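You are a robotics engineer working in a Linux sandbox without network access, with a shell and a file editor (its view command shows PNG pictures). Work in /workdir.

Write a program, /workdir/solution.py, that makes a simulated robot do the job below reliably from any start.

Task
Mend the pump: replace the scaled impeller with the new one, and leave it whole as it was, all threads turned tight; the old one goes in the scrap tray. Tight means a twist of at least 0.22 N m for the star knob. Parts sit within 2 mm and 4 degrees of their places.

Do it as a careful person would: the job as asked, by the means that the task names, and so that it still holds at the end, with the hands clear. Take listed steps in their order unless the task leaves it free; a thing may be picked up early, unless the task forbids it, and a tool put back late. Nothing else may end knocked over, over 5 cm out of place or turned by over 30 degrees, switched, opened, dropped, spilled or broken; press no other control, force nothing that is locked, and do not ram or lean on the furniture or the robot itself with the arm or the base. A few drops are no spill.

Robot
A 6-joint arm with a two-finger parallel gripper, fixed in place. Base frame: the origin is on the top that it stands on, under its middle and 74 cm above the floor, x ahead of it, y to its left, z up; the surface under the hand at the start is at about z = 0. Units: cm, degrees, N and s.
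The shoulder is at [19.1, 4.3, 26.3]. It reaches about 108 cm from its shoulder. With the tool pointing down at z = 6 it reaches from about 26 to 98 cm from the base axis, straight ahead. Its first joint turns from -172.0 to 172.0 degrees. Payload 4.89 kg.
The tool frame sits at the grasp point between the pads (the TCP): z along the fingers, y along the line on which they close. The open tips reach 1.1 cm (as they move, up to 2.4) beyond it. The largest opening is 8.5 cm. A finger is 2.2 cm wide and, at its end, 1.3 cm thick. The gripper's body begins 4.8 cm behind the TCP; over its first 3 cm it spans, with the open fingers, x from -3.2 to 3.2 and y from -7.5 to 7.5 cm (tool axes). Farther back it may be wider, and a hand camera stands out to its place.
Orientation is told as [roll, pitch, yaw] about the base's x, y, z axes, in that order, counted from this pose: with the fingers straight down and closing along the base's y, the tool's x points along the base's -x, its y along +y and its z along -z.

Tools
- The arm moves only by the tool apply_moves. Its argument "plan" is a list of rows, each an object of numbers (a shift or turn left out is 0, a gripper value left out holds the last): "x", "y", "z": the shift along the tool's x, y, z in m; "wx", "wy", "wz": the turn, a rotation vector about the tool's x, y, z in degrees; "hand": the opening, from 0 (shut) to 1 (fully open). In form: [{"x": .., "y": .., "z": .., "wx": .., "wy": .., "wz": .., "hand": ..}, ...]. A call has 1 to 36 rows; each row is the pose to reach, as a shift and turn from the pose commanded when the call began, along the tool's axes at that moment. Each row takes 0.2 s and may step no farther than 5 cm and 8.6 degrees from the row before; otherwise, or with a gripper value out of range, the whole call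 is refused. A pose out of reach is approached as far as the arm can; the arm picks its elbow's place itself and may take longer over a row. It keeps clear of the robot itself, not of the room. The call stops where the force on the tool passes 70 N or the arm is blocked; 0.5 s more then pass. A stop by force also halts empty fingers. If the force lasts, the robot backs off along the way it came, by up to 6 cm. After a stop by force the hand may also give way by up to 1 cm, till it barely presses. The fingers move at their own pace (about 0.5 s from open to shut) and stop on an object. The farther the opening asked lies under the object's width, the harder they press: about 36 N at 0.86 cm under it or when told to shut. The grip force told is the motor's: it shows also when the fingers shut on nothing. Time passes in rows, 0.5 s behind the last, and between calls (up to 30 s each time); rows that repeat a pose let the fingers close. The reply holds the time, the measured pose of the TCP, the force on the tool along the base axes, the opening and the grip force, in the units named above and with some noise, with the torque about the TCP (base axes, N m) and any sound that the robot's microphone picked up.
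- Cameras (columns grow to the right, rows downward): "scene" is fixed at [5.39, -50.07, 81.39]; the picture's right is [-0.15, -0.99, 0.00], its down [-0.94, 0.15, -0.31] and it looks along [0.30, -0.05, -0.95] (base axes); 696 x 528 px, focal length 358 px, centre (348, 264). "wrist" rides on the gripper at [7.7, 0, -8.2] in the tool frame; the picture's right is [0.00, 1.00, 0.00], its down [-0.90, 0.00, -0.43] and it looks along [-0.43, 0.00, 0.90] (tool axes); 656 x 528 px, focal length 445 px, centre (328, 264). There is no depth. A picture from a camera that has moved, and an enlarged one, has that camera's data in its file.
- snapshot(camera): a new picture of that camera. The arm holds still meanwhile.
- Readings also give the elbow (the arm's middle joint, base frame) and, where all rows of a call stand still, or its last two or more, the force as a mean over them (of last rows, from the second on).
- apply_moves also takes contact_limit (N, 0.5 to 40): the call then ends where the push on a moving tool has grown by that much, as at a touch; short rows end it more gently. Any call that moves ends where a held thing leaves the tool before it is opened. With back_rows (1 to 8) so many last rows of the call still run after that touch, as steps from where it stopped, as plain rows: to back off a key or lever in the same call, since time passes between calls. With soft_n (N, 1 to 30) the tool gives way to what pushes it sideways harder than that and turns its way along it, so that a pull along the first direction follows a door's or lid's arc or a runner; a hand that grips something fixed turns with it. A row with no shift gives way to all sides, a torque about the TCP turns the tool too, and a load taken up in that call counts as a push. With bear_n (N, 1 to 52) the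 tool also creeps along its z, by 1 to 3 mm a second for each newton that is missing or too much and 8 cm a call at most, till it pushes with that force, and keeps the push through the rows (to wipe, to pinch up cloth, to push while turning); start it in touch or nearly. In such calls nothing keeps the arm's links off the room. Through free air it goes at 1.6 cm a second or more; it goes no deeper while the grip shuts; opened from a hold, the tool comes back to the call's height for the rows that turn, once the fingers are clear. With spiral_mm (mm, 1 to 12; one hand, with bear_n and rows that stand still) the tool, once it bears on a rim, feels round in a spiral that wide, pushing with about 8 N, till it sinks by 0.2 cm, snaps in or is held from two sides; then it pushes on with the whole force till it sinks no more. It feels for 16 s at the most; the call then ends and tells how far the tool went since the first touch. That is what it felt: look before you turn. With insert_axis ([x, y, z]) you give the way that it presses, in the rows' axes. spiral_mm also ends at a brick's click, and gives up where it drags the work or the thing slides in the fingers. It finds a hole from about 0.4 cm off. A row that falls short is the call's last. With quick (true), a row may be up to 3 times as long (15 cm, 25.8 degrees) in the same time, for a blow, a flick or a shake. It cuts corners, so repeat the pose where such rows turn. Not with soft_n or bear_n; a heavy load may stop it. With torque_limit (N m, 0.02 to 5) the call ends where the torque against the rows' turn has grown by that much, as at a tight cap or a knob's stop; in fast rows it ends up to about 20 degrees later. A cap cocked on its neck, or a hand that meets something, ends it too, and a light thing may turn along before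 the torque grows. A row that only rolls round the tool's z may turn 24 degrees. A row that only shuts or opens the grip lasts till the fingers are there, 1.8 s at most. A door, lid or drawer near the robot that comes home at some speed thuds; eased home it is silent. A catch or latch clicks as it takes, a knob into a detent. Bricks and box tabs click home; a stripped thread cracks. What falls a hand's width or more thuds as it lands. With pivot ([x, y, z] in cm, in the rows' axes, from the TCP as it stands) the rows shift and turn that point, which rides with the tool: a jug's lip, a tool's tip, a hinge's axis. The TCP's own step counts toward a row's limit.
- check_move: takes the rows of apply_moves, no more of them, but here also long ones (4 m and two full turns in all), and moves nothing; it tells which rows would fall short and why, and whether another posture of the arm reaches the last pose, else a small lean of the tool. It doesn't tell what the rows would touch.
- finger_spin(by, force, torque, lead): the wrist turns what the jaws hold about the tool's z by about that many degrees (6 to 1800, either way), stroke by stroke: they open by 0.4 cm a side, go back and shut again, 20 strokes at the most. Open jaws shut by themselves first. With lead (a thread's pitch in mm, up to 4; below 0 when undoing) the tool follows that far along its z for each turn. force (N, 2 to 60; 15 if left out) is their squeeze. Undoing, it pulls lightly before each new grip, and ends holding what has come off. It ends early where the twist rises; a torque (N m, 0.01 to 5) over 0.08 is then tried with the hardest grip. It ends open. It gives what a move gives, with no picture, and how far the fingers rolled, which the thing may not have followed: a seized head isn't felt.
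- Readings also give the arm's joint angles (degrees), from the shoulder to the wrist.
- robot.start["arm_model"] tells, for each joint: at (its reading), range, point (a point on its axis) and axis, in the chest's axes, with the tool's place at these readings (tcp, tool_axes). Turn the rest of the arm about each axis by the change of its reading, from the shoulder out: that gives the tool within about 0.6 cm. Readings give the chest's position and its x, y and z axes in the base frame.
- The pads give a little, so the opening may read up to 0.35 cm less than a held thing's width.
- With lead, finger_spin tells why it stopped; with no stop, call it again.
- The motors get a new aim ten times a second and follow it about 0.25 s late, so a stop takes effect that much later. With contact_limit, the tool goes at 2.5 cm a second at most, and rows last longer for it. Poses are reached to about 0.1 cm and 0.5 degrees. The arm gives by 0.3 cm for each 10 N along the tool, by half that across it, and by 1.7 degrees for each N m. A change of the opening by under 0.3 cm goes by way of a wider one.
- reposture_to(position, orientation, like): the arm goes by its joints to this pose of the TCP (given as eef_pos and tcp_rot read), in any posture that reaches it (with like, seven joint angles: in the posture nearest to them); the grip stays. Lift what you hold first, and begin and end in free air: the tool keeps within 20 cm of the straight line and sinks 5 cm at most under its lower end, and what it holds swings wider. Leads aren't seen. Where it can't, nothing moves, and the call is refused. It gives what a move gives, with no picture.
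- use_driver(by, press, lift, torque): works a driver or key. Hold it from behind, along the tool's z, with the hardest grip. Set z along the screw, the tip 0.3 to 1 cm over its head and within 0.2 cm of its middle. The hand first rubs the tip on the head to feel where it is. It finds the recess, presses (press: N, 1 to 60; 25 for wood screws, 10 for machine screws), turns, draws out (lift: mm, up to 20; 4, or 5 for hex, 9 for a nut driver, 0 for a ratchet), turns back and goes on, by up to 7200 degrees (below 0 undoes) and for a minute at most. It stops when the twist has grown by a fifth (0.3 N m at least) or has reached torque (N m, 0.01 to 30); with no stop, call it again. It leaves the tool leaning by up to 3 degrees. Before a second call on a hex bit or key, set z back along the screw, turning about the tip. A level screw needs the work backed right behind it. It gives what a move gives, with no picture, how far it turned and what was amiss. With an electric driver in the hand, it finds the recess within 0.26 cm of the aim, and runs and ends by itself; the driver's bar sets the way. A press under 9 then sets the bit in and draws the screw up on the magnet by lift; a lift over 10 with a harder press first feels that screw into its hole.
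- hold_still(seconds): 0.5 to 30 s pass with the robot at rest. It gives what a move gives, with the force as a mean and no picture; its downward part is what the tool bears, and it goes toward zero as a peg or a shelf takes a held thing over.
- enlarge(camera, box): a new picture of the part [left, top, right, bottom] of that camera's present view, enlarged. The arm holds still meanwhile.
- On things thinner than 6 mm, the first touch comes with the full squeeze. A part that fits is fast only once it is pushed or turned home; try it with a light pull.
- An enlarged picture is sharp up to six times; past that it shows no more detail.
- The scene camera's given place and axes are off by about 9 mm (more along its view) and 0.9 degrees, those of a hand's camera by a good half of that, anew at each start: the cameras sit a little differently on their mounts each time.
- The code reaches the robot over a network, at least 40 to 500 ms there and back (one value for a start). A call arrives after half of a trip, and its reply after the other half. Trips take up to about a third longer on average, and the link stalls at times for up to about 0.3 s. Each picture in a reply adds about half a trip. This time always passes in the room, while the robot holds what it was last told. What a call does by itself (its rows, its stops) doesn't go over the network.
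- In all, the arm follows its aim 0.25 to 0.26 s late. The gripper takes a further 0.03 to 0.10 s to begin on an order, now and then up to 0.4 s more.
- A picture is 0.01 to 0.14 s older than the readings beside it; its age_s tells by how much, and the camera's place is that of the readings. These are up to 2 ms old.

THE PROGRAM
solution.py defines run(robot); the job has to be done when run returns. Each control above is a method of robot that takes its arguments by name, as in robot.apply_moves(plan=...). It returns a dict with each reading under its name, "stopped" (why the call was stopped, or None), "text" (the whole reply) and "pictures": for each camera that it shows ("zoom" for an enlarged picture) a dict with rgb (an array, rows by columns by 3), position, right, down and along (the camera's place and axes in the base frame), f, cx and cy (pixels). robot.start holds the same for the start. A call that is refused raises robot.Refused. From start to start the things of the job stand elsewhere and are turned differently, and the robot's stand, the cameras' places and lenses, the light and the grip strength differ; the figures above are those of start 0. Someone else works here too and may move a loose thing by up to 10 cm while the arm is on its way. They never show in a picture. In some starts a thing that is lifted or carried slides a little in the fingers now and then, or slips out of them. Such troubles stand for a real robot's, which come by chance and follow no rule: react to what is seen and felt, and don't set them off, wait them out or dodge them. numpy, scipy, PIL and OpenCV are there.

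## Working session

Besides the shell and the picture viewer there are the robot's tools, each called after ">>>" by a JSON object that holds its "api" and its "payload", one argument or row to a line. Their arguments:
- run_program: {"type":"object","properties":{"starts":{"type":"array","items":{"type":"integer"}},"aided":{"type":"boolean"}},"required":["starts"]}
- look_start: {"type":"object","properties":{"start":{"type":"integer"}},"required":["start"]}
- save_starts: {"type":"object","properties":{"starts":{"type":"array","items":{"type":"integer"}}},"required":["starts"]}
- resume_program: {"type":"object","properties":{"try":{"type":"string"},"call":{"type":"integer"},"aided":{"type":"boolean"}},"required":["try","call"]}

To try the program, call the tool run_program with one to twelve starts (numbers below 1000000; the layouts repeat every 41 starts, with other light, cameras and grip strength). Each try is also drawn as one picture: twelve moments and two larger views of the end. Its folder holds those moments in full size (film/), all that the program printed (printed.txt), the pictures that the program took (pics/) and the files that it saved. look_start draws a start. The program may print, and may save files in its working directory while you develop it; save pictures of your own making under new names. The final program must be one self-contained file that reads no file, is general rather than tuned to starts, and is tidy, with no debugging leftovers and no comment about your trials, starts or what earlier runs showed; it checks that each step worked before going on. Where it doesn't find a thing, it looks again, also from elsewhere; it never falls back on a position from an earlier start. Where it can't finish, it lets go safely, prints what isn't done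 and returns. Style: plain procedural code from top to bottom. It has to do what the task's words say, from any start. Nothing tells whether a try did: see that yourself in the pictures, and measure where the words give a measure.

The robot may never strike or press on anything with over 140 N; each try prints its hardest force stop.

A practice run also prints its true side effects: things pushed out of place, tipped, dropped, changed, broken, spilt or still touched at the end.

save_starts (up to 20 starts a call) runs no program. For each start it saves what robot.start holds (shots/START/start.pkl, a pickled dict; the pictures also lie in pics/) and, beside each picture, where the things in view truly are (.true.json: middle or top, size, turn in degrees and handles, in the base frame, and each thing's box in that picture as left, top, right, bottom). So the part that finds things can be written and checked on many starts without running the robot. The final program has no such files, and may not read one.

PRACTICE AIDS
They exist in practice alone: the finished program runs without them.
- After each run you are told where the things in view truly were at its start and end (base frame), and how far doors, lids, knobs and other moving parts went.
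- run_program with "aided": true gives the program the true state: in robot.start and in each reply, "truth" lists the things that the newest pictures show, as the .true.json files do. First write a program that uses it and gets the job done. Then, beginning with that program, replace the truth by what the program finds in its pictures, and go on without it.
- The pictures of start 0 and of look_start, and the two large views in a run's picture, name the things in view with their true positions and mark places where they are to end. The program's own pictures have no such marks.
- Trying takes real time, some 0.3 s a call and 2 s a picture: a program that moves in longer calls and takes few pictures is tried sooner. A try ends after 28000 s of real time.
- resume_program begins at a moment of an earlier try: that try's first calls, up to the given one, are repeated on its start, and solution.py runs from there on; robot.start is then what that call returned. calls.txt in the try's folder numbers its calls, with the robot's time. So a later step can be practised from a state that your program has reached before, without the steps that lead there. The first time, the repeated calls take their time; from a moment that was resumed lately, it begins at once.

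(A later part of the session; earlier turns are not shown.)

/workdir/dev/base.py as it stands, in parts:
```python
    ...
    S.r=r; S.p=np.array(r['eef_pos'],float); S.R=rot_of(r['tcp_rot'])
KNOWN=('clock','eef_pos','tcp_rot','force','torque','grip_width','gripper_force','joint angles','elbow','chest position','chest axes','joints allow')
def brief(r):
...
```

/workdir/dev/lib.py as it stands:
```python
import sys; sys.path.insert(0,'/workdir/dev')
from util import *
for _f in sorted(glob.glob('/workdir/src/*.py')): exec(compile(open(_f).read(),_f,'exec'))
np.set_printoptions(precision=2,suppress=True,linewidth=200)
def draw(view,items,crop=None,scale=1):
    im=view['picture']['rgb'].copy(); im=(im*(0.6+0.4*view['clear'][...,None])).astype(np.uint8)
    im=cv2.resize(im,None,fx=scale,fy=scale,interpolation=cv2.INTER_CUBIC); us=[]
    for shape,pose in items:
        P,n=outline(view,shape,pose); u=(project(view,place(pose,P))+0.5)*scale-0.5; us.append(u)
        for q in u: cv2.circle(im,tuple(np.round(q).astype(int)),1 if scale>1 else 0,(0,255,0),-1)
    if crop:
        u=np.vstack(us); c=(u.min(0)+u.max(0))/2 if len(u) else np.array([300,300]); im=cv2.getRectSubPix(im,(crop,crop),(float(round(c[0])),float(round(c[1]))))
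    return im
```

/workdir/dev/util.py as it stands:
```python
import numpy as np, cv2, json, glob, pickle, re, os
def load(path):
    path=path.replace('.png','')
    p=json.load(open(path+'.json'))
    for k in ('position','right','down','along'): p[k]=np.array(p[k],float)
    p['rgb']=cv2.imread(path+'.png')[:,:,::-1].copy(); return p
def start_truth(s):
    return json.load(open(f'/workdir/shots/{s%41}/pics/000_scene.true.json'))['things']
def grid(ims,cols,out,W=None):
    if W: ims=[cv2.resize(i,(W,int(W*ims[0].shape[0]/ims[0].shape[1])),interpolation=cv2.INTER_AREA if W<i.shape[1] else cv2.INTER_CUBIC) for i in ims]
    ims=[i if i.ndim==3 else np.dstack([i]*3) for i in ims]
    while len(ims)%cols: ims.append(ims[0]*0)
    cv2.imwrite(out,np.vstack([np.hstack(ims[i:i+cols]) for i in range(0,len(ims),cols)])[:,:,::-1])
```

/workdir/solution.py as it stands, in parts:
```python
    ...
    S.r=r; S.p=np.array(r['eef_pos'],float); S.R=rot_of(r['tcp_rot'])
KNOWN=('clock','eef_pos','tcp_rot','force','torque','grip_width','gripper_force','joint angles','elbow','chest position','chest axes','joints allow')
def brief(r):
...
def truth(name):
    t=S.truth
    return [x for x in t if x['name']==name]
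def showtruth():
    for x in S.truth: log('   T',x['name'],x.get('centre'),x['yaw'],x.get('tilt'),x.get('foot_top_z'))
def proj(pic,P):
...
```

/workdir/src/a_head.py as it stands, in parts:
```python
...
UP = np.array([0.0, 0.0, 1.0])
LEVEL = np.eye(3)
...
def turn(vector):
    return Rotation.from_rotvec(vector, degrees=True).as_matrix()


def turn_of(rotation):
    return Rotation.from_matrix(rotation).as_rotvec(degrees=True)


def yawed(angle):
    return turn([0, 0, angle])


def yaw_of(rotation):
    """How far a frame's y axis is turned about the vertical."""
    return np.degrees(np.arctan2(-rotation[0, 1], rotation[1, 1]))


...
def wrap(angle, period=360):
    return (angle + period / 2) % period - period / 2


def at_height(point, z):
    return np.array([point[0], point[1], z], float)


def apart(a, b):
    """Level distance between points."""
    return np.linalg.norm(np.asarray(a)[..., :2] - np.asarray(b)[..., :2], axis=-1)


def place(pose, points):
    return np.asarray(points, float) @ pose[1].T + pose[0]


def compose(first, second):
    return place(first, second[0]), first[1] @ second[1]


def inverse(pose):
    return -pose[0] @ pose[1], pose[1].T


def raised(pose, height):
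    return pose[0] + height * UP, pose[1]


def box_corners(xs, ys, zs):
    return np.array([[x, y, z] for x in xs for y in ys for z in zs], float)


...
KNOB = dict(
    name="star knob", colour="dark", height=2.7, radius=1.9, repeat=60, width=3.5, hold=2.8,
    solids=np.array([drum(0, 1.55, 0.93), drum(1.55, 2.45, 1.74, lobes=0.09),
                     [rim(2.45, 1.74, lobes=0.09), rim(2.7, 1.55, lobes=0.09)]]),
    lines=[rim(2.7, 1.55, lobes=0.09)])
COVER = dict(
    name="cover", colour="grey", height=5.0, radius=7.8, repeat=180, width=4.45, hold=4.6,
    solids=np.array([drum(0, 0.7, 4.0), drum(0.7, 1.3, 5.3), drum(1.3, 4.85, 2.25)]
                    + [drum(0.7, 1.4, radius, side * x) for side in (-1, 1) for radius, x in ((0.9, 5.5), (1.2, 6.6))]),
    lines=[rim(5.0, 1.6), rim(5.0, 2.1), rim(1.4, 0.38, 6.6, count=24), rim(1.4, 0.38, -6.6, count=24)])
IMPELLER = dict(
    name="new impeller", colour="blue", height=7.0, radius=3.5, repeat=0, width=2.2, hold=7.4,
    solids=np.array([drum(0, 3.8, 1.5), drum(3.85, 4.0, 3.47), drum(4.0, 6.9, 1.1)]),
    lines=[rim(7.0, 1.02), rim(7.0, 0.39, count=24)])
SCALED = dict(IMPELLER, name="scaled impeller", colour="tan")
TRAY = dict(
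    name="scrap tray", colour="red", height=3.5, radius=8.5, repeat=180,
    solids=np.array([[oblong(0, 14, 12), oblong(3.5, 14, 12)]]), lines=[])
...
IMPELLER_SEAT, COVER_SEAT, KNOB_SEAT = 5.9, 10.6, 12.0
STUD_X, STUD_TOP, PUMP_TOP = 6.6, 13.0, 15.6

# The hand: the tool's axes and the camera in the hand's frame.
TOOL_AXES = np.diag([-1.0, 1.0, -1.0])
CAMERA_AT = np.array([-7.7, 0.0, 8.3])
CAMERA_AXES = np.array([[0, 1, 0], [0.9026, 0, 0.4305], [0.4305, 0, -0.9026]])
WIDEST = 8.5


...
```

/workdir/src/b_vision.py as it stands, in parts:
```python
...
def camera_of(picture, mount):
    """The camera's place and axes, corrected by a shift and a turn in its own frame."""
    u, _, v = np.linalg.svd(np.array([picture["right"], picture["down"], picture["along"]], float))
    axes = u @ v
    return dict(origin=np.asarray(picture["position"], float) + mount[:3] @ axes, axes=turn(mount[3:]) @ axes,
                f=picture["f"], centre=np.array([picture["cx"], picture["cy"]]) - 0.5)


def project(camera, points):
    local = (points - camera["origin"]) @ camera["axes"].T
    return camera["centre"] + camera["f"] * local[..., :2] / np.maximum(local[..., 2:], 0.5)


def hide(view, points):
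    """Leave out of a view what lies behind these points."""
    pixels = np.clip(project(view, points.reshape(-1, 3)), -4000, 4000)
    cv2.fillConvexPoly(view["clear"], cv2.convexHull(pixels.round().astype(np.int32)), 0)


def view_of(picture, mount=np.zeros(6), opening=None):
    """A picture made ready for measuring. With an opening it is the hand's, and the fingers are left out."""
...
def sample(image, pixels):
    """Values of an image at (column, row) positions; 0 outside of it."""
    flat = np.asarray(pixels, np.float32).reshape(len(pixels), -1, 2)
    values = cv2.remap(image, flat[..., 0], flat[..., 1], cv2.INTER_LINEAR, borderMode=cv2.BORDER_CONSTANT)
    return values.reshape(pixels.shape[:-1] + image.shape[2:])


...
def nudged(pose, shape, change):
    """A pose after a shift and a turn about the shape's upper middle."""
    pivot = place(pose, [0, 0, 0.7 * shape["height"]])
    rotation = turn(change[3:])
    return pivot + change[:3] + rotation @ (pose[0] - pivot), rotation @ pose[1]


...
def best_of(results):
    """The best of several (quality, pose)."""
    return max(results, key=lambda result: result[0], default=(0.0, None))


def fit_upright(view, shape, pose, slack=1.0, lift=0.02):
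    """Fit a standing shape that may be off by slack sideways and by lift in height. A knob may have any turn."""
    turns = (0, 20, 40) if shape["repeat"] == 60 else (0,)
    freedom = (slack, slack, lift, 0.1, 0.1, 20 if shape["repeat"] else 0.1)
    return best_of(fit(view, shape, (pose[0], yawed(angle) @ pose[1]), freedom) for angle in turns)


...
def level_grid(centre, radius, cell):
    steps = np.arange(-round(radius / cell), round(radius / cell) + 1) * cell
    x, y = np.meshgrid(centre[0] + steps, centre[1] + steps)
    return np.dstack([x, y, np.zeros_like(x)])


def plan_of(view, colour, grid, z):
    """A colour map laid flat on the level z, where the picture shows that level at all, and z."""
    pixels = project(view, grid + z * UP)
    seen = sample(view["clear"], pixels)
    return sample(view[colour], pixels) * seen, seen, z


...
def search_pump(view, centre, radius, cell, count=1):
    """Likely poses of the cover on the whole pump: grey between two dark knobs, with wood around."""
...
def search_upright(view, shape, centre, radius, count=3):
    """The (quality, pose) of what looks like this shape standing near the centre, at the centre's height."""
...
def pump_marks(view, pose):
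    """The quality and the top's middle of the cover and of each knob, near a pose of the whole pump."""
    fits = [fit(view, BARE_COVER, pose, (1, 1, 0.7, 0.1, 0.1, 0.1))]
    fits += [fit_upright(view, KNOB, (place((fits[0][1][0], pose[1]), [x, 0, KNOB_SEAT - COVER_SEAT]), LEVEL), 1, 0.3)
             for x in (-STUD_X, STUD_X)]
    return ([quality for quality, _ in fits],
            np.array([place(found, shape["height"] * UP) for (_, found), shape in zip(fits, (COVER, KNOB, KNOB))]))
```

```bash
cd /workdir; cat > src/c_motion.py <<'E'


# ---------------------------------------------------------------- moving the arm

def take_reading(job, reply):
    job.reading = reply
    job.hand = (np.array(reply["eef_pos"], float),
                Rotation.from_euler("xyz", reply["tcp_rot"], degrees=True).as_matrix())
    return reply


def heading(job, point):
    """The first joint's angle when the hand points down at this point."""
    x, y = point[:2] - job.base
    return np.degrees(np.arctan2(y, x) - np.arcsin(min(1.0, WRIST_OFFSET / np.hypot(x, y))))


def wrist_angle(job, pose):
    return wrap(heading(job, pose[0]) - yaw_of(pose[1]))


def send(job, poses, opening=None, **options):
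    """Move the hand through poses in one call and keep track of the commanded pose. True if it was stopped."""
    rows = []
    for pose in poses:
        shift, rotation = compose(inverse(job.aim), pose)
        values = np.r_[TOOL_AXES @ shift / 100, TOOL_AXES @ turn_of(rotation)]
        rows.append(dict(zip(("x", "y", "z", "wx", "wy", "wz"), values.tolist())))
        if opening is not None:
            rows[-1]["hand"] = float(np.clip(opening / WIDEST, 0, 1))
    reply = take_reading(job, job.robot.apply_moves(plan=rows, **options))
    goal = poses[-1]
    miss, twist = job.hand[0] - goal[0], turn_of(job.hand[1] @ goal[1].T)
    astray = np.linalg.norm(miss) > 0.5 or np.linalg.norm(twist) > 2
    job.aim = job.hand if reply["stopped"] or astray else (goal[0] + miss / 3, turn(twist / 3) @ goal[1])
    if job.held and reply["grip_width"] < job.held.shape["narrowest"]:
        job.held.pose, job.held = compose(job.hand, job.grasp), None
        raise RuntimeError("a part has slipped out of the fingers")
    if "out of reach" in reply["text"] and astray:
        raise RuntimeError("a place is out of the arm's reach")
    return bool(reply["stopped"])


def follow(job, poses, **options):
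    """Move along a path of any length. True if it was stopped."""
    return any(send(job, poses[first:first + 20], **options) for first in range(0, len(poses), 20))


def line(start, goal, step=4.0):
    """Even steps from one pose to another."""
    shift, twist = goal[0] - start[0], turn_of(goal[1] @ start[1].T)
    count = int(max(np.linalg.norm(shift) / step, np.linalg.norm(twist) / 7.5)) + 1
    return [(start[0] + shift * k / count, turn(twist * k / count) @ start[1]) for k in range(1, count + 1)]


def sweep(job, start, goal):
    """Eased steps round the front of the base, with the wrist staying between its stops."""
    ends = []
    for position, rotation in (start, goal):
        x, y = position[:2] - job.base
        ends.append(np.r_[np.hypot(x, y), np.arctan2(y, x), position[2], wrist_angle(job, (position, rotation)),
                          turn_of(rotation @ yawed(-yaw_of(rotation)))])

    def pose_at(share):
        radius, bearing, z, wrist, *lean = ends[0] + share * (ends[1] - ends[0])
        position = np.r_[job.base + radius * np.array([np.cos(bearing), np.sin(bearing)]), z]
        return position, turn(lean) @ yawed(heading(job, position) - wrist)

    rough = [pose_at(share) for share in np.linspace(0, 1, 21)]
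    fastest = max(max(np.linalg.norm(b[0] - a[0]) / 4.0, np.linalg.norm(turn_of(b[1] @ a[1].T)) / 7.5)
                  for a, b in zip(rough, rough[1:]))
    shares = np.linspace(0, 1, int(20 * 1.5 * fastest) + 2)[1:]
    return [pose_at(share) for share in shares ** 2 * (3 - 2 * shares)]


def glide(job, goal, **options):
    """Move straight through free air."""
    if follow(job, line(job.aim, goal), **options):
        raise RuntimeError("the arm was stopped on its way")


def touch(job, goal, limit=4.0):
    """Move straight and slowly. True if something was touched on the way."""
    return follow(job, line(job.aim, goal, 0.5), contact_limit=limit)


def settle(job, goal):
    """Bring the measured pose of the hand onto the goal, against the play in the joints."""
    for _ in range(6):
        job.aim = job.hand
        if np.linalg.norm(job.hand[0] - goal[0]) < 0.04 and np.linalg.norm(turn_of(job.hand[1].T @ goal[1])) < 0.25:
            return
        glide(job, goal)
    job.aim = job.hand


def safe_height(job):
    """The height of the TCP at which the fingers and what they hold pass over the pump."""
    return PUMP_TOP + 1.5 + (job.held.shape["hold"] + 0.5 if job.held else 2.5)


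def travel(job, goal, opening=None):
    """Rise to a safe height, go across, and end over the goal or at it."""
    height = max(safe_height(job), goal[0][2])
    start, end = (at_height(job.aim[0], max(height, job.aim[0][2])), job.aim[1]), (at_height(goal[0], height), goal[1])
    poses = line(job.aim, start, 2.5) if start[0][2] > job.aim[0][2] + 0.3 else []
    if follow(job, poses + sweep(job, start, end), opening=opening):
        raise RuntimeError("the arm was stopped on its way")


def set_fingers(job, opening):
    send(job, [job.aim], opening)
    return job.reading["grip_width"]


def hand_for(job, angles):
    """The hand's pose for these joint angles."""
    model = job.robot.start["arm_model"]
    position, rotation = np.array(model["tcp"]), np.array(model["tool_axes"]).T
    for point, axis, change in reversed(list(zip(model["point"], model["axis"], angles - np.array(model["at"])))):
        swing = turn(change * np.array(axis))
        position, rotation = point + swing @ (position - point), swing @ rotation
    chest = (np.array(job.reading["chest position"]), np.array(job.reading["chest axes"]).T)
    return compose(chest, (position, rotation @ TOOL_AXES))


def take_working_posture(job):
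    """If the arm leans backwards over its base, bring it over to the front by stages."""
    angles = np.array(job.reading["joint angles"], float)
    if abs(wrap(angles[0] - heading(job, job.hand[0]))) < 30:
        return
    upright = np.array([angles[0], -20, 0, 85, 65, 90, angles[6]])
    for share in np.linspace(0, 1, 5)[1:]:
        like = angles + share * (upright - angles)
        position, rotation = hand_for(job, like)
        orientation = Rotation.from_matrix(rotation).as_euler("xyz", degrees=True)
        take_reading(job, job.robot.reposture_to(position=position.tolist(), orientation=orientation.tolist(),
                                                 like=like.tolist()))
        job.aim = job.hand
E
cat > src/d_finding.py <<'E'


# ---------------------------------------------------------------- finding things

def look(job):
    picture = job.robot.snapshot(camera="wrist")["pictures"]["wrist"]
    return view_of(picture, job.mount, job.reading["grip_width"])


def overhead(job, point, height, wrist=None):
    """The hand pointing down over a point, with the wrist at this angle or as it is."""
    wrist = np.clip(wrist_angle(job, job.aim), -WRIST_RANGE, WRIST_RANGE) if wrist is None else wrist
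    return at_height(point, height), yawed(heading(job, point) - wrist)


def judge_pump(view, guess):
    """How well the pump fits near a guess, and the cover's pose there."""
    pose = search_pump(view, guess[0], 4, 0.3)[0][1]
    return np.mean(pump_marks(view, pose)[0]), pose


def pump_in_scene(job):
    view = view_of(job.robot.snapshot(camera="scene")["pictures"]["scene"])
    rows, columns = view["clear"].shape
    results = []
    for _, guess in search_pump(view, at_height(job.base + [25, 0], 0), 95, 0.7, count=3):
        pixels = project(view, guess[0] + box_corners((-14, 14), (-14, 14), (2,)))
        box = np.clip(np.r_[pixels.min(0), pixels.max(0)], 0, [columns, rows] * 2).astype(int)
        if min(box[2:] - box[:2]) > 30:
            zoom = job.robot.enlarge(camera="scene", box=box.tolist())["pictures"]["zoom"]
            results.append(judge_pump(view_of(zoom), guess))
    return best_of(results)


def find_pump(job):
    """A rough pose of the cover on the pump, from the scene camera or else from the hand's."""
    quality, pose = pump_in_scene(job)
    for bearing in np.radians([0, -35, -70, -105, 35, 70]):
        if quality > PUMP_MATCH:
            break
        travel(job, overhead(job, job.base + 45 * np.array([np.cos(bearing), np.sin(bearing)]), 50, 0))
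        view = look(job)
        quality, pose = best_of([judge_pump(view, guess) for _, guess in search_pump(view, job.hand[0], 55, 0.6, 3)]
                                + [pump_in_scene(job)])
    if quality <= PUMP_MATCH:
        raise RuntimeError("the pump was not found")
    return pose


def measure_pump(job, views, guess):
    """Solve for the pump's pose and for how the hand's camera sits on its mount, from views all round."""
    marks = np.array([[0, 0, PUMP_TOP]] + [[x, 0, KNOB_SEAT + KNOB["height"]] for x in (-STUD_X, STUD_X)])
    sightings = []
    for view in views:
        position, rotation = search_pump(view, guess[0], 5, 0.3)[0][1]
        yaw = yaw_of(guess[1]) + wrap(yaw_of(rotation) - yaw_of(guess[1]), 180)
        sightings += [(view["picture"], mark, project(view, top)) for mark, quality, top
                      in zip(marks, *pump_marks(view, (position, yawed(yaw)))) if quality > 0.45]

    def pump(values):
        return at_height(values[6:8], 0), yawed(values[8])

    def misses(values):
        return np.concatenate([project(camera_of(picture, values[:6]), place(pump(values), mark)) - pixel
                               for picture, mark, pixel in sightings] + [values[:6]])

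    solution = least_squares(misses, np.r_[job.mount, guess[0][:2], yaw_of(guess[1])], loss="soft_l1", f_scale=0.5)
    if len(sightings) < 2 * len(views) or np.median(abs(solution.fun)) > 0.8:
        raise RuntimeError("the pump could not be measured")
    job.mount, job.pump = solution.x[:6], pump(solution.x)


def survey(job):
    """Look at the pump and the table round it from above."""
    guess = find_pump(job)
    views = []
    for wrist, height, side in ((-135, 40, 5), (-45, 40, -5), (45, 40, 5), (135, 40, -5), (90, 25, 0), (-90, 25, 0)):
        position, rotation = overhead(job, guess[0], height, wrist)
        travel(job, (position + side * rotation[:, 1], rotation), WIDEST)
        views.append(look(job))
    measure_pump(job, views, guess)
    views = [view_of(view["picture"], job.mount, WIDEST) for view in views[:4]]
    job.grid = level_grid(job.pump[0], 50, 1.0)
    wood, seen = np.sum([plan_of(view, "wood", job.grid, 0)[:2] for view in views], axis=0)
    job.table = cv2.medianBlur((wood > 0.2 + 0.4 * seen).astype(np.uint8), 3) > 0
    for thing in (job.tray, job.new):
        thing.pose = job.pump
        if any(spot(job, view, thing, 45) for view in views):
            job.table |= apart(job.grid, thing.pose[0]) < thing.shape["radius"] + 3
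        else:
            find(job, thing)


def spot(job, view, thing, radius):
    """Note the pose of a thing if this view shows it standing on the table near its last place."""
    shape, last = thing.shape, thing.pose
    others = [other.pose[0] for other in job.things if other is not thing and other.shape is shape]
    found = [pose for quality, pose in search_upright(view, shape, at_height(last[0], thing.floor), radius)
             if quality > PART_MATCH and all(np.linalg.norm(pose[0] - other) > 2 for other in others)]
    if found:
        position, rotation = min(found, key=lambda pose: apart(pose[0], last[0]))
        yaw = yaw_of(last[1]) + wrap(yaw_of(rotation) - yaw_of(last[1]), shape["repeat"] or 360)
        thing.pose = (position, yawed(yaw))
    return bool(found)


def reachable(job, point):
    return (apart(point, job.base) > NEAREST) & (apart(point, job.base) < FARTHEST)


def find(job, thing):
    """Look for a loose thing from higher and higher, and then from all round the pump."""
    last = thing.pose[0]
    ring = [job.pump[0] + yawed(angle) @ [20, 0, 0] for angle in range(0, 360, 90)]
    for point, height, wrist in ([(last, 30, None), (last, 40, -90), (last, 40, 90)]
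                                 + [(point, 45, wrist) for point in ring for wrist in (-90, 90)]):
        if reachable(job, point):
            travel(job, overhead(job, point, height, wrist))
            if spot(job, look(job), thing, height):
                return
    raise RuntimeError(f"the {thing.shape['name']} was not found")


def obstacle_heights(job, but):
    """For each cell of the grid, how high things may stand there. What is not known is taken for a slope."""
    heights = np.minimum(27, 1.5 * distance_transform_edt(~job.table) + 2) * ~job.table
    heights[apart(job.grid, job.pump[0]) < 13] = 0
    heights[apart(job.grid, job.pump[0]) < 9.5] = PUMP_TOP
    for thing in job.things:
        if thing is not but:
            covered = apart(job.grid, thing.pose[0]) < thing.shape["radius"] + 0.5
            heights[covered] = np.maximum(heights[covered], thing.pose[0][2] + thing.shape["height"])
    return heights.astype(np.float32)


def roomiest(job, thing, poses):
    """Of these poses of the hand, the one with the most room round it that the wrist can take."""
    heights = obstacle_heights(job, thing)

    def cost(pose):
        points = place(pose, HAND_HULL)
        crowding = np.maximum(0, sample(heights, points[:, :2] - job.grid[0, 0, :2]) - points[:, 2]).sum()
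        wrist = wrist_angle(job, pose)
        return crowding + abs(wrist - wrist_angle(job, job.aim)) / 200 + 1000 * (abs(wrist) > WRIST_RANGE)

    return min(poses, key=cost)


def parking_place(job, thing, shunned):
    """A bare place on the table, near the pump, with room for the thing and the fingers."""
    room = distance_transform_edt(np.pad(obstacle_heights(job, thing) == 0, 1))[1:-1, 1:-1]
    for point in shunned:
        room = np.minimum(room, apart(job.grid, point))
    wanted = max(9, thing.shape["radius"] + 4)
    score = np.minimum(room, wanted) - apart(job.grid, job.pump[0]) / 15 - 100 * ~reachable(job, job.grid)
    best = np.unravel_index(score.argmax(), score.shape)
    if room[best] < thing.shape["radius"] + 1:
        raise RuntimeError(f"there is no room to put the {thing.shape['name']} down")
    return job.grid[best]


def is_bare(job, view, point, radius):
    """Whether the view shows nothing but table round this point."""
    grid = level_grid(point, radius, 0.5)
    wood, seen, _ = plan_of(view, "wood", grid, 0)
    within = apart(grid, point) < radius
    return seen[within].mean() > 0.5 and (seen - wood)[within].mean() < 0.08
E
cat > src/e_handling.py <<'E'


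# ---------------------------------------------------------------- picking up and putting down

def grasps(job, thing):
    """Poses of the hand that hold a standing thing from above: a knob by its flats, the cover along its ears."""
    shape, position = thing.shape, thing.pose[0] + thing.shape["hold"] * UP
    first = yaw_of(thing.pose[1]) + shape["repeat"] / 2
    return [(position, yawed(first + angle)) for angle in range(0, 360, shape["repeat"] or 15)]


def refit(job, thing, slack=0.7, lift=0.02):
    """Measure a standing thing again, close to where it is thought to be. Gives how far off that was, or None."""
    view = look(job)
    quality, pose = fit_upright(view, thing.shape, thing.pose, slack, lift)
    if quality < PART_MATCH:
        return None
    off = np.linalg.norm(pose[0] - thing.pose[0])
    yaw = yaw_of(thing.pose[1]) + wrap(yaw_of(pose[1]) - yaw_of(thing.pose[1]), thing.shape["repeat"] or 360)
    thing.pose = (pose[0], yawed(yaw))
    return off


def nearest_grasp(job, thing):
    return min(grasps(job, thing), key=lambda pose: np.linalg.norm(turn_of(pose[1].T @ job.aim[1])))


def reach_round(job, thing):
    """From over a thing, lower the open fingers round it. False if it is not there or something is in the way."""
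    for height in (4.5, 0):
        if touch(job, raised(nearest_grasp(job, thing), height), 5):
            return False
        off = refit(job, thing)
        if off is None or off > 1.0:
            return False
    settle(job, nearest_grasp(job, thing))
    return True


def check_grip(job):
    """Measure how the held thing sits in the hand; it may have slid or tipped between the pads."""
    shape, view = job.held.shape, look(job)
    view.update(origin=place(inverse(view["hand"]), view["origin"]), axes=view["axes"] @ view["hand"][1])
    freedom = (0.5, 0.15, 0.5, 1, 6, 10 if shape["repeat"] else 0.1)
    quality, grasp = fit(view, shape, job.grasp, freedom)
    if quality < 0.7:
        quality, grasp = best_of([(quality, grasp)] + [
            fit(view, shape, nudged(job.grasp, shape, np.array([x, 0, z, 0, tip, 0])), freedom, (14, 9, 6, 4, 2, 2))
            for x in (-0.6, 0, 0.6) for z in (0, -0.6) for tip in (-12, 0, 12)])
    if quality < PART_MATCH:
        raise RuntimeError(f"the {shape['name']} does not sit in the fingers as it should")
    job.grasp = grasp


def take_hold(job, thing):
    """Shut the fingers on the thing that they are round, and draw it straight up."""
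    width = set_fingers(job, 0)
    if not -0.45 < width - thing.shape["width"] < 0.45:
        raise RuntimeError(f"the fingers did not get hold of the {thing.shape['name']}")
    job.held, job.grasp = thing, compose(inverse(job.hand), thing.pose)


def draw_up(job, height):
    if touch(job, raised(job.aim, height), 15):
        raise RuntimeError(f"the {job.held.shape['name']} does not come free")
    check_grip(job)


def pick_up(job, thing):
    """Take a loose thing from the table, wherever it stands by now."""
    for _ in range(5):
        travel(job, roomiest(job, thing, grasps(job, thing)), thing.shape["width"] + 2.5)
        last = thing.pose[0]
        if not spot(job, look(job), thing, 14):
            find(job, thing)
        elif apart(last, thing.pose[0]) < 3:
            travel(job, nearest_grasp(job, thing))
            if reach_round(job, thing):
                take_hold(job, thing)
                draw_up(job, 1.5)
                return
    raise RuntimeError(f"the {thing.shape['name']} could not be picked up")


def holding_at(job, pose):
    """The pose of the hand that brings the held thing to this pose."""
    return compose(pose, inverse(job.grasp))


def let_go(job):
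    """Open the fingers a little and draw them up, clear of the thing."""
    thing, job.held = job.held, None
    if thing:
        thing.pose = (compose(job.hand, job.grasp)[0], yawed(yaw_of(job.hand[1] @ job.grasp[1])))
    set_fingers(job, job.reading["grip_width"] + 1.6)
    glide(job, raised(job.aim, 4.5))


def carry_over(job, goal):
    """Carry the held thing over a goal, turned so that the hand has room. Gives the pose that it is to take."""
    turns = [holding_at(job, (goal, yawed(angle))) for angle in range(0, 360, 15)]
    hand = roomiest(job, job.held, turns)
    travel(job, hand)
    return compose(hand, job.grasp)


def lower(job, goal):
    """Lower the held thing to its goal. Gives how far above the goal it came to rest."""
    if not touch(job, holding_at(job, raised(goal, 2.0))):
        check_grip(job)
        if not touch(job, holding_at(job, raised(goal, -1.0))):
            raise RuntimeError(f"the {job.held.shape['name']} found nothing to stand on")
    return compose(job.hand, job.grasp)[0][2] - goal[0][2]


def view_past_load(job, point):
    """A view of the table round a point that the held thing does not hide."""
    hand = overhead(job, point, 36)
    travel(job, (point + 36 * UP + 5 * hand[1][:, 0], hand[1]))
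    view = look(job)
    for solid in place(compose(view["hand"], job.grasp), job.held.shape["solids"]):
        hide(view, solid)
    return view


def park(job):
    """Stand the held thing on a bare place of the table."""
    thing, shunned = job.held, []
    for _ in range(6):
        point = parking_place(job, thing, shunned)
        shunned.append(point)
        if is_bare(job, view_past_load(job, point), point, thing.shape["radius"] + 3):
            if lower(job, carry_over(job, point)) < 0.5:
                let_go(job)
                return
    raise RuntimeError(f"the {thing.shape['name']} could not be put down")
E
python - <<'E'
import re
s=open('/workdir/src/a_head.py').read()
s=s.replace('''WIDEST = 8.5
''','''HAND_HULL = np.vstack([box_corners((-1.8, 1.8), (-5, 5), (-2,)), box_corners((-2, 2), (-7, 7), (1.5,)),
                       box_corners((-4, 0, 4), (-8.5, 8.5), (4.3,)), box_corners((-11, -8, -5), (-4, 0, 4), (5.5,))])
WIDEST = 8.5

# The arm: how far the wrist lies beside the arm's plane and may turn, and the ring in which the hand works.
WRIST_OFFSET, WRIST_RANGE = 13.3, 160
NEAREST, FARTHEST = 30, 84

# The share of an outline that has to lie on edges for a thing to count as seen.
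PUMP_MATCH, PART_MATCH = 0.45, 0.5
''')
s=s.replace('width=3.5, hold=2.8,','width=3.5, narrowest=1.0, hold=2.8,').replace('width=4.45, hold=4.6,','width=4.45, narrowest=2.0, hold=4.6,').replace('width=2.2, hold=7.4,','width=2.2, narrowest=1.0, hold=7.4,')
open('/workdir/src/a_head.py','w').write(s)
E
grep -h "spin\|finger" runs/00[5-8]_start12/log.txt | cut -c1-60,200-520 | head -20
```

```text
finger {'by': -1800, 'force': 30, 'lead': -1.0} clock=208.4 as come off its thread and is still held fingers rolled: -210.0 | strokes: 2 | stopped: it has come off its thread and is still held
[13.2, 21.3, 0.0, 109.5, 130.8, 90.3, -147.7] ['stopped', 'tes', 'fingers rolled', 'strokes', 'truth', 'pictures']
finger {'by': -1800, 'force': 30, 'lead': -1.0} clock=299.4 1, 0.09, -0.32] | fingers rolled: -800.0 | strokes: 5
finger {'by': -1800, 'force': 30, 'lead': -1.0} clock=375.1 0.13, 0.34, 0.03] | fingers rolled: -900.0 | strokes: 6
finger {'by': -1800, 'force': 30, 'lead': -1.0} clock=419.6 as come off its thread and is still held fingers rolled: -540.0 | strokes: 4 | stopped: it has come off its thread and is still held
finger {'by': 1800, 'force': 30, 'lead': 1.0, 'torque': 0.3}.0 mean force: [-0.16, 0.15, -0.23] | fingers rolled: 1130.0 | strokes: 7
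finger {'by': 1800, 'force': 30, 'lead': 1.0, 'torque': 0.3} mean force: [-0.46, 0.11, 0.04] | fingers rolled: 900.0 | strokes: 6
finger {'by': 1800, 'force': 30, 'lead': 1.0, 'torque': 0.3} stoppe=the twist at the wrist rose to the torque asked for mean force: [0.27, 0.11, 0.11] | fingers rolled: 111.0 | strokes: 3 | stopped: the twist at the wrist rose to the torque asked for
finger {'by': 1800, 'force': 30, 'lead': 1.0, 'torque': 0.3}0 mean force: [-0.16, 0.04, 0.09] | fingers rolled: 1120.0 | strokes: 7
finger {'by': 1800, 'force': 30, 'lead': 1.0, 'torque': 0.3} mean force: [0.03, 0.31, 0.08] | fingers rolled: 900.0 | strokes: 6
finger {'by': 1800, 'force': 30, 'lead': 1.0, 'torque': 0.3}0 stoppe=the twist at the wrist rose to the torque asked for mean force: [0.11, 0.01, -0.14] | fingers rolled: 311.0 | strokes: 4 | stopped: the twist at the wrist rose to the torque asked for
```

```bash
cd /workdir; cat > src/f_job.py <<'E'


# ---------------------------------------------------------------- work on the pump

def seat_of(job, thing):
    return compose(job.pump, thing.seat)


def over_seat(job, thing, opening):
    """Bring the empty hand over a part on the pump, with the fingers across the line of the studs."""
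    position = seat_of(job, thing)[0] + thing.shape["hold"] * UP
    travel(job, roomiest(job, thing, [(position, job.pump[1] @ yawed(angle)) for angle in (0, 180)]), opening)


def spin(job, by, **options):
    """Turn a knob by strokes of the fingers. Gives why that ended early, or an empty text."""
    reply = take_reading(job, job.robot.finger_spin(by=by, force=30, lead=np.sign(by) * PITCH, **options))
    job.aim = job.hand
    return reply["stopped"] or ""


def centre_on_knob(job, knob):
    """Measure how high a knob is on its stud, and set the open fingers straight round it again."""
    if refit(job, knob, 0.1, 0.4) is None:
        raise RuntimeError("a star knob is not on its stud")
    settle(job, (knob.pose[0] + KNOB["hold"] * UP, yawed(yaw_of(job.hand[1]))))


def reach_knob(job, knob):
    over_seat(job, knob, KNOB["width"] + 1.6)
    if refit(job, knob, 0.1, 0.4) is None or touch(job, nearest_grasp(job, knob), 5):
        raise RuntimeError("a star knob could not be reached")
    centre_on_knob(job, knob)


def unscrew(job, knob):
    reach_knob(job, knob)
    for _ in range(8):
        if "come off" in spin(job, -1800):
            set_fingers(job, 0)
            job.held, job.grasp = knob, (-KNOB["hold"] * UP, LEVEL)
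            draw_up(job, 1.5)
            park(job)
            return
        centre_on_knob(job, knob)
    raise RuntimeError("a star knob does not come off")


def lift_cover(job, cover):
    travel(job, roomiest(job, cover, grasps(job, cover)), COVER["width"] + 2.5)
    if not reach_round(job, cover):
        raise RuntimeError("the cover could not be reached")
    take_hold(job, cover)
    draw_up(job, 3.0)
    park(job)


def scrap(job, old):
    over_seat(job, old, SCALED["width"] + 1.8)
    grasp = (old.pose[0] + SCALED["hold"] * UP, job.aim[1])
    if touch(job, grasp, 5):
        raise RuntimeError("the scaled impeller could not be reached")
    settle(job, grasp)
    take_hold(job, old)
    draw_up(job, 7.5)
    for _ in range(4):
        last = job.tray.pose[0]
        if spot(job, view_past_load(job, last), job.tray, 14) and apart(last, job.tray.pose[0]) < 4:
            if lower(job, carry_over(job, at_height(job.tray.pose[0], TRAY_FLOOR))) < 0.5:
                let_go(job)
                return
    raise RuntimeError("the scaled impeller could not be put in the tray")


def insert(job, goal, entry):
    """Set the held part down into its goal; it meets its guide at the entry's height above that.

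    Gives how far above the goal it came to rest."""
    travel(job, holding_at(job, goal))
    check_grip(job)
    for height in (entry + 1.0, entry + 0.4):
        if touch(job, holding_at(job, raised(goal, height))):
            raise RuntimeError(f"something is in the way of the {job.held.shape['name']}")
        check_grip(job)
    settle(job, holding_at(job, raised(goal, entry + 0.3)))
    touch(job, holding_at(job, raised(goal, -0.6)))
    return compose(job.hand, job.grasp)[0][2] - goal[0][2]


def upright_goal(job, thing, height, yaws):
    """The pose over a part's seat that holds it with the hand turned to one of these yaws against the pump."""
    position = at_height(seat_of(job, thing)[0], height)
    hand = roomiest(job, thing, [(position + thing.shape["hold"] * UP, job.pump[1] @ yawed(yaw)) for yaw in yaws])
    return position, yawed(yaw_of(hand[1] @ job.grasp[1]))


def fit_impeller(job, new):
    pick_up(job, new)
    if insert(job, upright_goal(job, new, IMPELLER_SEAT, (0, 180)), STUD_TOP - IMPELLER_SEAT - 1.5) > 0.3:
        raise RuntimeError("the new impeller does not go down on its shaft")
    let_go(job)


def fit_cover(job, cover):
    pick_up(job, cover)
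    if insert(job, seat_of(job, cover), STUD_TOP - COVER_SEAT - 0.7) > 0.3:
        raise RuntimeError("the cover does not go down on its studs")
    let_go(job)


def screw_on(job, knob):
    pick_up(job, knob)
    if insert(job, upright_goal(job, knob, THREAD_START, (0, 180)), STUD_TOP - THREAD_START) > 0.35:
        raise RuntimeError("a star knob does not go on its stud")
    knob.pose, job.held = compose(job.hand, job.grasp), None
    for _ in range(8):
        ended = spin(job, 1800, torque=TIGHT)
        centre_on_knob(job, knob)
        if "torque" in ended:
            let_go(job)
            return
    raise RuntimeError("a star knob does not get tight")


def run(robot):
    job = SimpleNamespace(robot=robot, mount=np.zeros(6), held=None)
    take_reading(job, robot.start)
    job.aim = job.hand
    job.base = np.array(robot.start["chest position"][:2]) + robot.start["arm_model"]["point"][0][:2]
    knobs = [SimpleNamespace(shape=KNOB, seat=(np.array([x, 0, KNOB_SEAT]), LEVEL), floor=0) for x in (-STUD_X, STUD_X)]
    cover = SimpleNamespace(shape=COVER, seat=(COVER_SEAT * UP, LEVEL), floor=0)
    old = SimpleNamespace(shape=SCALED, seat=(IMPELLER_SEAT * UP, LEVEL), floor=0)
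    job.new = SimpleNamespace(shape=IMPELLER, seat=(IMPELLER_SEAT * UP, LEVEL), floor=0)
    job.tray = SimpleNamespace(shape=TRAY, floor=0)
    job.things = []
    take_working_posture(job)
    survey(job)
    for thing in knobs + [cover, old]:
        thing.pose = seat_of(job, thing)
    job.things = knobs + [cover, old, job.new, job.tray]
    for knob in knobs:
        unscrew(job, knob)
    lift_cover(job, cover)
    scrap(job, old)
    fit_impeller(job, job.new)
    fit_cover(job, cover)
    for knob in knobs:
        screw_on(job, knob)
    travel(job, overhead(job, job.pump[0], 35), WIDEST)
    look(job)
E
python - <<'E'
s=open('/workdir/src/a_head.py').read()
s=s.replace('''STUD_X, STUD_TOP, PUMP_TOP = 6.6, 13.0, 15.6
''','''STUD_X, STUD_TOP, PUMP_TOP = 6.6, 13.0, 15.6
THREAD_START, PITCH, TIGHT = 12.6, 1.0, 0.3
TRAY_FLOOR = 0.4
''')
open('/workdir/src/a_head.py','w').write(s)
E
cat > dev/trace.py <<'E'


# ---- development tracing (not part of the final program)
import time as _time, traceback as _tb, functools as _ft
_F = {}
def _log(*a):
    print(*a, file=_F['f'], flush=True)
def _fmt(v):
    if isinstance(v, SimpleNamespace):
        return 'job' if hasattr(v, 'robot') else v.shape['name']
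    if isinstance(v, dict):
        return 'view' if 'smooth' in v else v.get('name', 'dict')
    if isinstance(v, tuple) and len(v) == 2 and isinstance(v[1], np.ndarray) and v[1].shape == (3, 3):
        return '(%.2f %.2f %.2f y%.1f t%.1f,%.1f)' % (*v[0], yaw_of(v[1]), *np.degrees(v[1][:2, 2]))
    if isinstance(v, np.ndarray):
        return str(np.round(v, 2).tolist()) if v.size < 12 else 'arr'
    if isinstance(v, (list, tuple)):
        return '[' + ' '.join(map(_fmt, v)) + ']' if len(v) < 7 else 'list%d' % len(v)
    if isinstance(v, (float, np.floating)):
        return '%.2f' % v
    return str(v)
def _traced(name, f):
    def g(*a, **k):
        _F['d'] += 1
        pre = '  ' * _F['d']
        if name in _LOUD: _log(pre + '>' + name, *[_fmt(x) for x in a if _fmt(x) != 'job'])
        try:
            r = f(*a, **k)
        except Exception as e:
            _log(pre + '!' + name, repr(e)); raise
        finally:
            _F['d'] -= 1
        extra = ''
        job = a[0] if a and isinstance(a[0], SimpleNamespace) else None
        if name == 'check_grip': extra = 'grasp=' + _fmt(job.grasp) + ' part=' + _fmt(compose(job.hand, job.grasp))
        if name in ('refit', 'spot', 'find', 'centre_on_knob'): extra = 'pose=' + _fmt([x for x in a if hasattr(x, 'shape') and isinstance(x, SimpleNamespace)][0].pose)
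        if name == 'measure_pump': extra = _fmt(job.mount) + _fmt(job.pump)
        if name == 'settle': extra = 'hand=' + _fmt(job.hand)
        _log(pre + '<' + name, *([] if name in _LOUD else [_fmt(x) for x in a if _fmt(x) not in ('job', 'view')]), '->', _fmt(r), extra)
        return r
    return g
_LOUD = 'survey unscrew lift_cover scrap fit_impeller fit_cover screw_on pick_up park insert find let_go stand_up hunt recover tighten inspect'.split()
for _n in _LOUD + 'measure_pump judge_pump pump_marks refit spot check_grip search_upright settle lower is_bare parking_place reach_round centre_on_knob search_lying'.split():
    if _n in globals(): globals()[_n] = _traced(_n, globals()[_n])
class _Proxy:
    def __init__(s, robot):
        s._r = robot; s.start = robot.start; s.Refused = robot.Refused; s.n = 0; s.truth = {}
    def __getattr__(s, name):
        def call(**k):
            s.n += 1
            r = getattr(s._r, name)(**k)
            pre = '  ' * (_F['d'] + 1) + '#%d %s' % (s.n, name[:5])
            if 'eef_pos' in r:
                known = ('clock', 'eef_pos', 'tcp_rot', 'force', 'torque', 'grip_width', 'gripper_force', 'joint angles', 'elbow', 'chest', 'joints allow', 'mean force')
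                _log(pre, len(k.get('plan', [])), {a: b for a, b in k.items() if a != 'plan'} or '', 't%.0f' % r['clock'], r['eef_pos'], r['tcp_rot'], 'F', r['force'], 'Tz', r['torque'][2], 'w', r['grip_width'], 'j7', r['joint angles'][6],
                     ' | '.join(l[:110] for l in r['text'].split('\n') if not l.startswith(known)))
            else:
                _log(pre, k.get('camera'))
            seen = []
            for t in r.get('truth') or []:
                if 'centre' in t and t['name'] != 'leaflet':
                    line = '%s %s y%s t%s z%s' % (t['name'], t['centre'][:2], t['yaw'], t.get('tilt'), t['foot_top_z'][0])
                    if line not in s.truth: seen.append(line)
                    s.truth[line] = 1
            if seen: _log('      TRUE', ' ; '.join(seen))
            return r
        return call
_run = run
def run(robot):
    _F['f'] = open('log.txt', 'w'); _F['d'] = 0
    try:
        _run(_Proxy(robot))
    except Exception:
        _log(_tb.format_exc()); print(_tb.format_exc()[-300:])
E
cat > dev/build.sh <<'E'
#!/bin/bash
cd /workdir
if [ "$1" = final ]; then cat src/*.py > solution.py; else cat src/*.py $1 dev/trace.py > solution.py; fi
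python -m pyflakes solution.py 2>/dev/null || python -c "import ast;ast.parse(open('/workdir/solution.py').read())"
E
chmod +x dev/build.sh; dev/build.sh; cat > dev/t4.py <<'E'
from lib import *
for s in (7,27,3):
    st=pickle.load(open(f'/workdir/shots/{s}/start.pkl','rb'))
    job=SimpleNamespace(robot=SimpleNamespace(start=st),held=None); take_reading(job,st); job.aim=job.hand
    job.base=np.array(st["chest position"][:2])+st["arm_model"]["point"][0][:2]
    a=np.array(st['joint angles']); print(job.hand[0],heading(job,job.hand[0]),a)
    up=np.array([a[0],-20,0,85,65,90,a[6]])
    for f in np.linspace(0,1,5):
        p,R=hand_for(job,a+f*(up-a)); print('  ',p,turn_of(R))
    print(len(sweep(job,(p,R),overhead(job,np.array([30,-65,0]),40,-135))))
E
cd dev; python t4.py
```

```text
[-10.23 -37.46  44.13] -132.2935726584365 [ 86.  -85.5   0.   76.6  -9.   90.   86. ]
   [-10.22 -37.47  44.16] [-0.1   0.01 -0.02]
   [ -9.15 -22.25  55.9 ] [-0.07  0.01 -0.02]
   [-7.9  -4.49 62.42] [-0.05  0.   -0.02]
   [-6.59 14.11 63.3 ] [-0.02  0.   -0.02]
   [-5.35 31.83 58.62] [-0.   -0.   -0.02]
82
[-10.96 -54.92  31.14] -120.49810375001809 [ 86.4 -93.2   0.   56.4 -36.8  90.   86.4]
   [-10.93 -54.93  31.14] [-0.    0.   -0.02]
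   [ -9.85 -37.8   51.63] [-0.    0.   -0.02]
   [ -8.41 -15.02  63.54] [-0.    0.   -0.02]
   [-6.86  9.48 65.7 ] [-0.    0.   -0.02]
   [-5.45 31.81 58.63] [-0.    0.   -0.02]
82
[ 43.07 -44.11  39.95] -63.19308553365286 [-63.3   9.7   0.   86.2  95.9  90.  -63.3]
   [ 43.09 -44.04  39.97] [ 0.   -0.    0.05]
   [ 40.71 -39.32  45.82] [ 0.   -0.    0.05]
   [ 38.   -33.94  50.94] [ 0.   -0.    0.05]
   [ 35.   -27.99  55.22] [ 0.   -0.    0.05]
   [ 31.76 -21.57  58.61] [ 0.   -0.    0.05]
21
```

>>> {"api": "run_program", "payload": {
  "starts": [0,7,31,33],
  "aided": true
}}

```text
start 0: the program ran to its end; ended at 247 s after 41 calls; force stops 0; side effects: pump knob0 is still touched; picture: runs/010_start0/film.png
truly, at the start (base frame, cm): new impeller middle [15.7, -74.1, 3.5], turned 5.0 degrees; pump cover middle [30.5, -65.0, 13.1], turned 90.0 degrees; star knob middle [30.5, -71.6, 13.4], turned 90.0 degrees; star knob middle [30.5, -58.4, 13.4], turned 90.0 degrees; scaled impeller middle [30.5, -65.0, 9.4], turned 90.0 degrees; pump scrap top [30.6, -47.4, 0.4], turned 173.0 degrees; scrap tray middle [30.6, -47.4, 1.8], turned 173.0 degrees
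truly, at the end (base frame, cm): new impeller middle [15.7, -74.1, 3.5], turned 5.0 degrees; pump cover middle [30.5, -65.0, 13.1], turned 90.0 degrees; star knob middle [30.4, -71.6, 15.9], turned 101.0 degrees; star knob middle [30.5, -58.4, 13.4], turned 90.0 degrees; scrap tray middle [30.6, -47.4, 1.8], turned 173.0 degrees; leaflet middle [-9.4, -57.4, 13.3], turned 89.0 degrees
    check_grip(job)
    ~~~~~~~~~~^^^^^
  File "solution.py", line 1016, in g
    r = f(*a, **k)
  File "solution.py", line 753, in check_grip
    raise RuntimeError(f"the {shape['name']} does not sit in the fingers as it should")
RuntimeError: the star knob does not sit in the fingers as it should

start 7: the program ran to its end; ended at 0 s after 1 calls; force stops 0; side effects: none; picture: runs/010_start7/film.png
truly, at the start (base frame, cm): new impeller middle [26.5, -77.9, 3.5], turned 17.0 degrees; pump cover middle [30.3, -65.0, 13.1], turned 90.0 degrees; star knob middle [30.3, -71.6, 13.4], turned 90.0 degrees; star knob middle [30.3, -58.4, 13.4], turned 90.0 degrees; scaled impeller middle [30.3, -65.0, 9.4], turned 90.0 degrees; pump scrap top [25.4, -44.3, 0.4], turned 95.0 degrees
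truly, at the end (base frame, cm): new impeller middle [26.5, -77.9, 3.5], turned 17.0 degrees; pump cover middle [30.3, -65.0, 13.1], turned 90.0 degrees; star knob middle [30.3, -71.6, 13.4], turned 90.0 degrees; star knob middle [30.3, -58.4, 13.4], turned 90.0 degrees; scaled impeller middle [30.3, -65.0, 9.4], turned 90.0 degrees; pump scrap top [25.4, -44.3, 0.4], turned 95.0 degrees
ion.py", line 1039, in call
    r = getattr(s._r, name)(**k)
    return self._answer()
           ~~~~~~~~~~~~^^
Refused: it found no way there; nothing moved

start 31: the program ran to its end; ended at 255 s after 44 calls; force stops 0; side effects: pump knob1 is still touched; picture: runs/010_start31/film.png
truly, at the start (base frame, cm): new impeller middle [76.3, 13.1, 3.5], turned -48.0 degrees; pump cover middle [55.0, 30.5, 13.1], turned 180.0 degrees; star knob middle [61.6, 30.5, 13.3], turned 180.0 degrees; star knob middle [48.4, 30.5, 13.3], turned 180.0 degrees; pump scrap top [37.1, 34.4, 0.4], turned -168.0 degrees; scrap tray middle [37.1, 34.4, 1.8], turned -168.0 degrees; leaflet middle [43.3, 3.0, 13.3], turned 177.0 degrees
truly, at the end (base frame, cm): new impeller middle [76.3, 13.1, 3.5], turned -48.0 degrees; pump cover middle [55.0, 30.5, 13.1], turned 180.0 degrees; star knob middle [61.6, 30.5, 13.3], turned 180.0 degrees; star knob middle [48.4, 30.5, 15.9], turned -159.0 degrees; scaled impeller middle [55.0, 30.5, 9.4], turned 180.0 degrees; pump scrap top [37.1, 34.4, 0.4], turned -168.0 degrees; scrap tray middle [37.1, 34.4, 1.8], turned -168.0 degrees; leaflet middle [43.3, 3.0, 13.3], turned 177.0 degrees
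    check_grip(job)
    ~~~~~~~~~~^^^^^
  File "solution.py", line 1016, in g
    r = f(*a, **k)
  File "solution.py", line 753, in check_grip
    raise RuntimeError(f"the {shape['name']} does not sit in the fingers as it should")
RuntimeError: the star knob does not sit in the fingers as it should

start 33: the program ran to its end; ended at 269 s after 44 calls; force stops 0; side effects: pump knob0 is still touched; picture: runs/010_start33/film.png
truly, at the start (base frame, cm): new impeller middle [80.6, -43.8, 3.5], turned 7.0 degrees; pump cover middle [60.5, -24.4, 13.1], turned 135.0 degrees; star knob middle [65.1, -29.0, 13.3], turned 135.0 degrees; star knob middle [55.8, -19.7, 13.3], turned 135.0 degrees; pump scrap top [42.2, -12.7, 0.4], turned -42.0 degrees; leaflet middle [44.4, -58.2, 13.3], turned 122.0 degrees
truly, at the end (base frame, cm): new impeller middle [80.6, -43.8, 3.5], turned 7.0 degrees; pump cover middle [60.5, -24.4, 13.1], turned 135.0 degrees; star knob middle [65.1, -29.0, 16.0], turned -95.0 degrees; star knob middle [55.8, -19.7, 13.3], turned 135.0 degrees; pump scrap top [42.2, -12.7, 0.4], turned -42.0 degrees; scrap tray middle [42.2, -12.7, 1.8], turned -42.0 degrees; leaflet middle [44.4, -58.2, 13.3], turned 122.0 degrees
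    check_grip(job)
    ~~~~~~~~~~^^^^^
  File "solution.py", line 1016, in g
    r = f(*a, **k)
  File "solution.py", line 753, in check_grip
    raise RuntimeError(f"the {shape['name']} does not sit in the fingers as it should")
RuntimeError: the star knob does not sit in the fingers as it should
```

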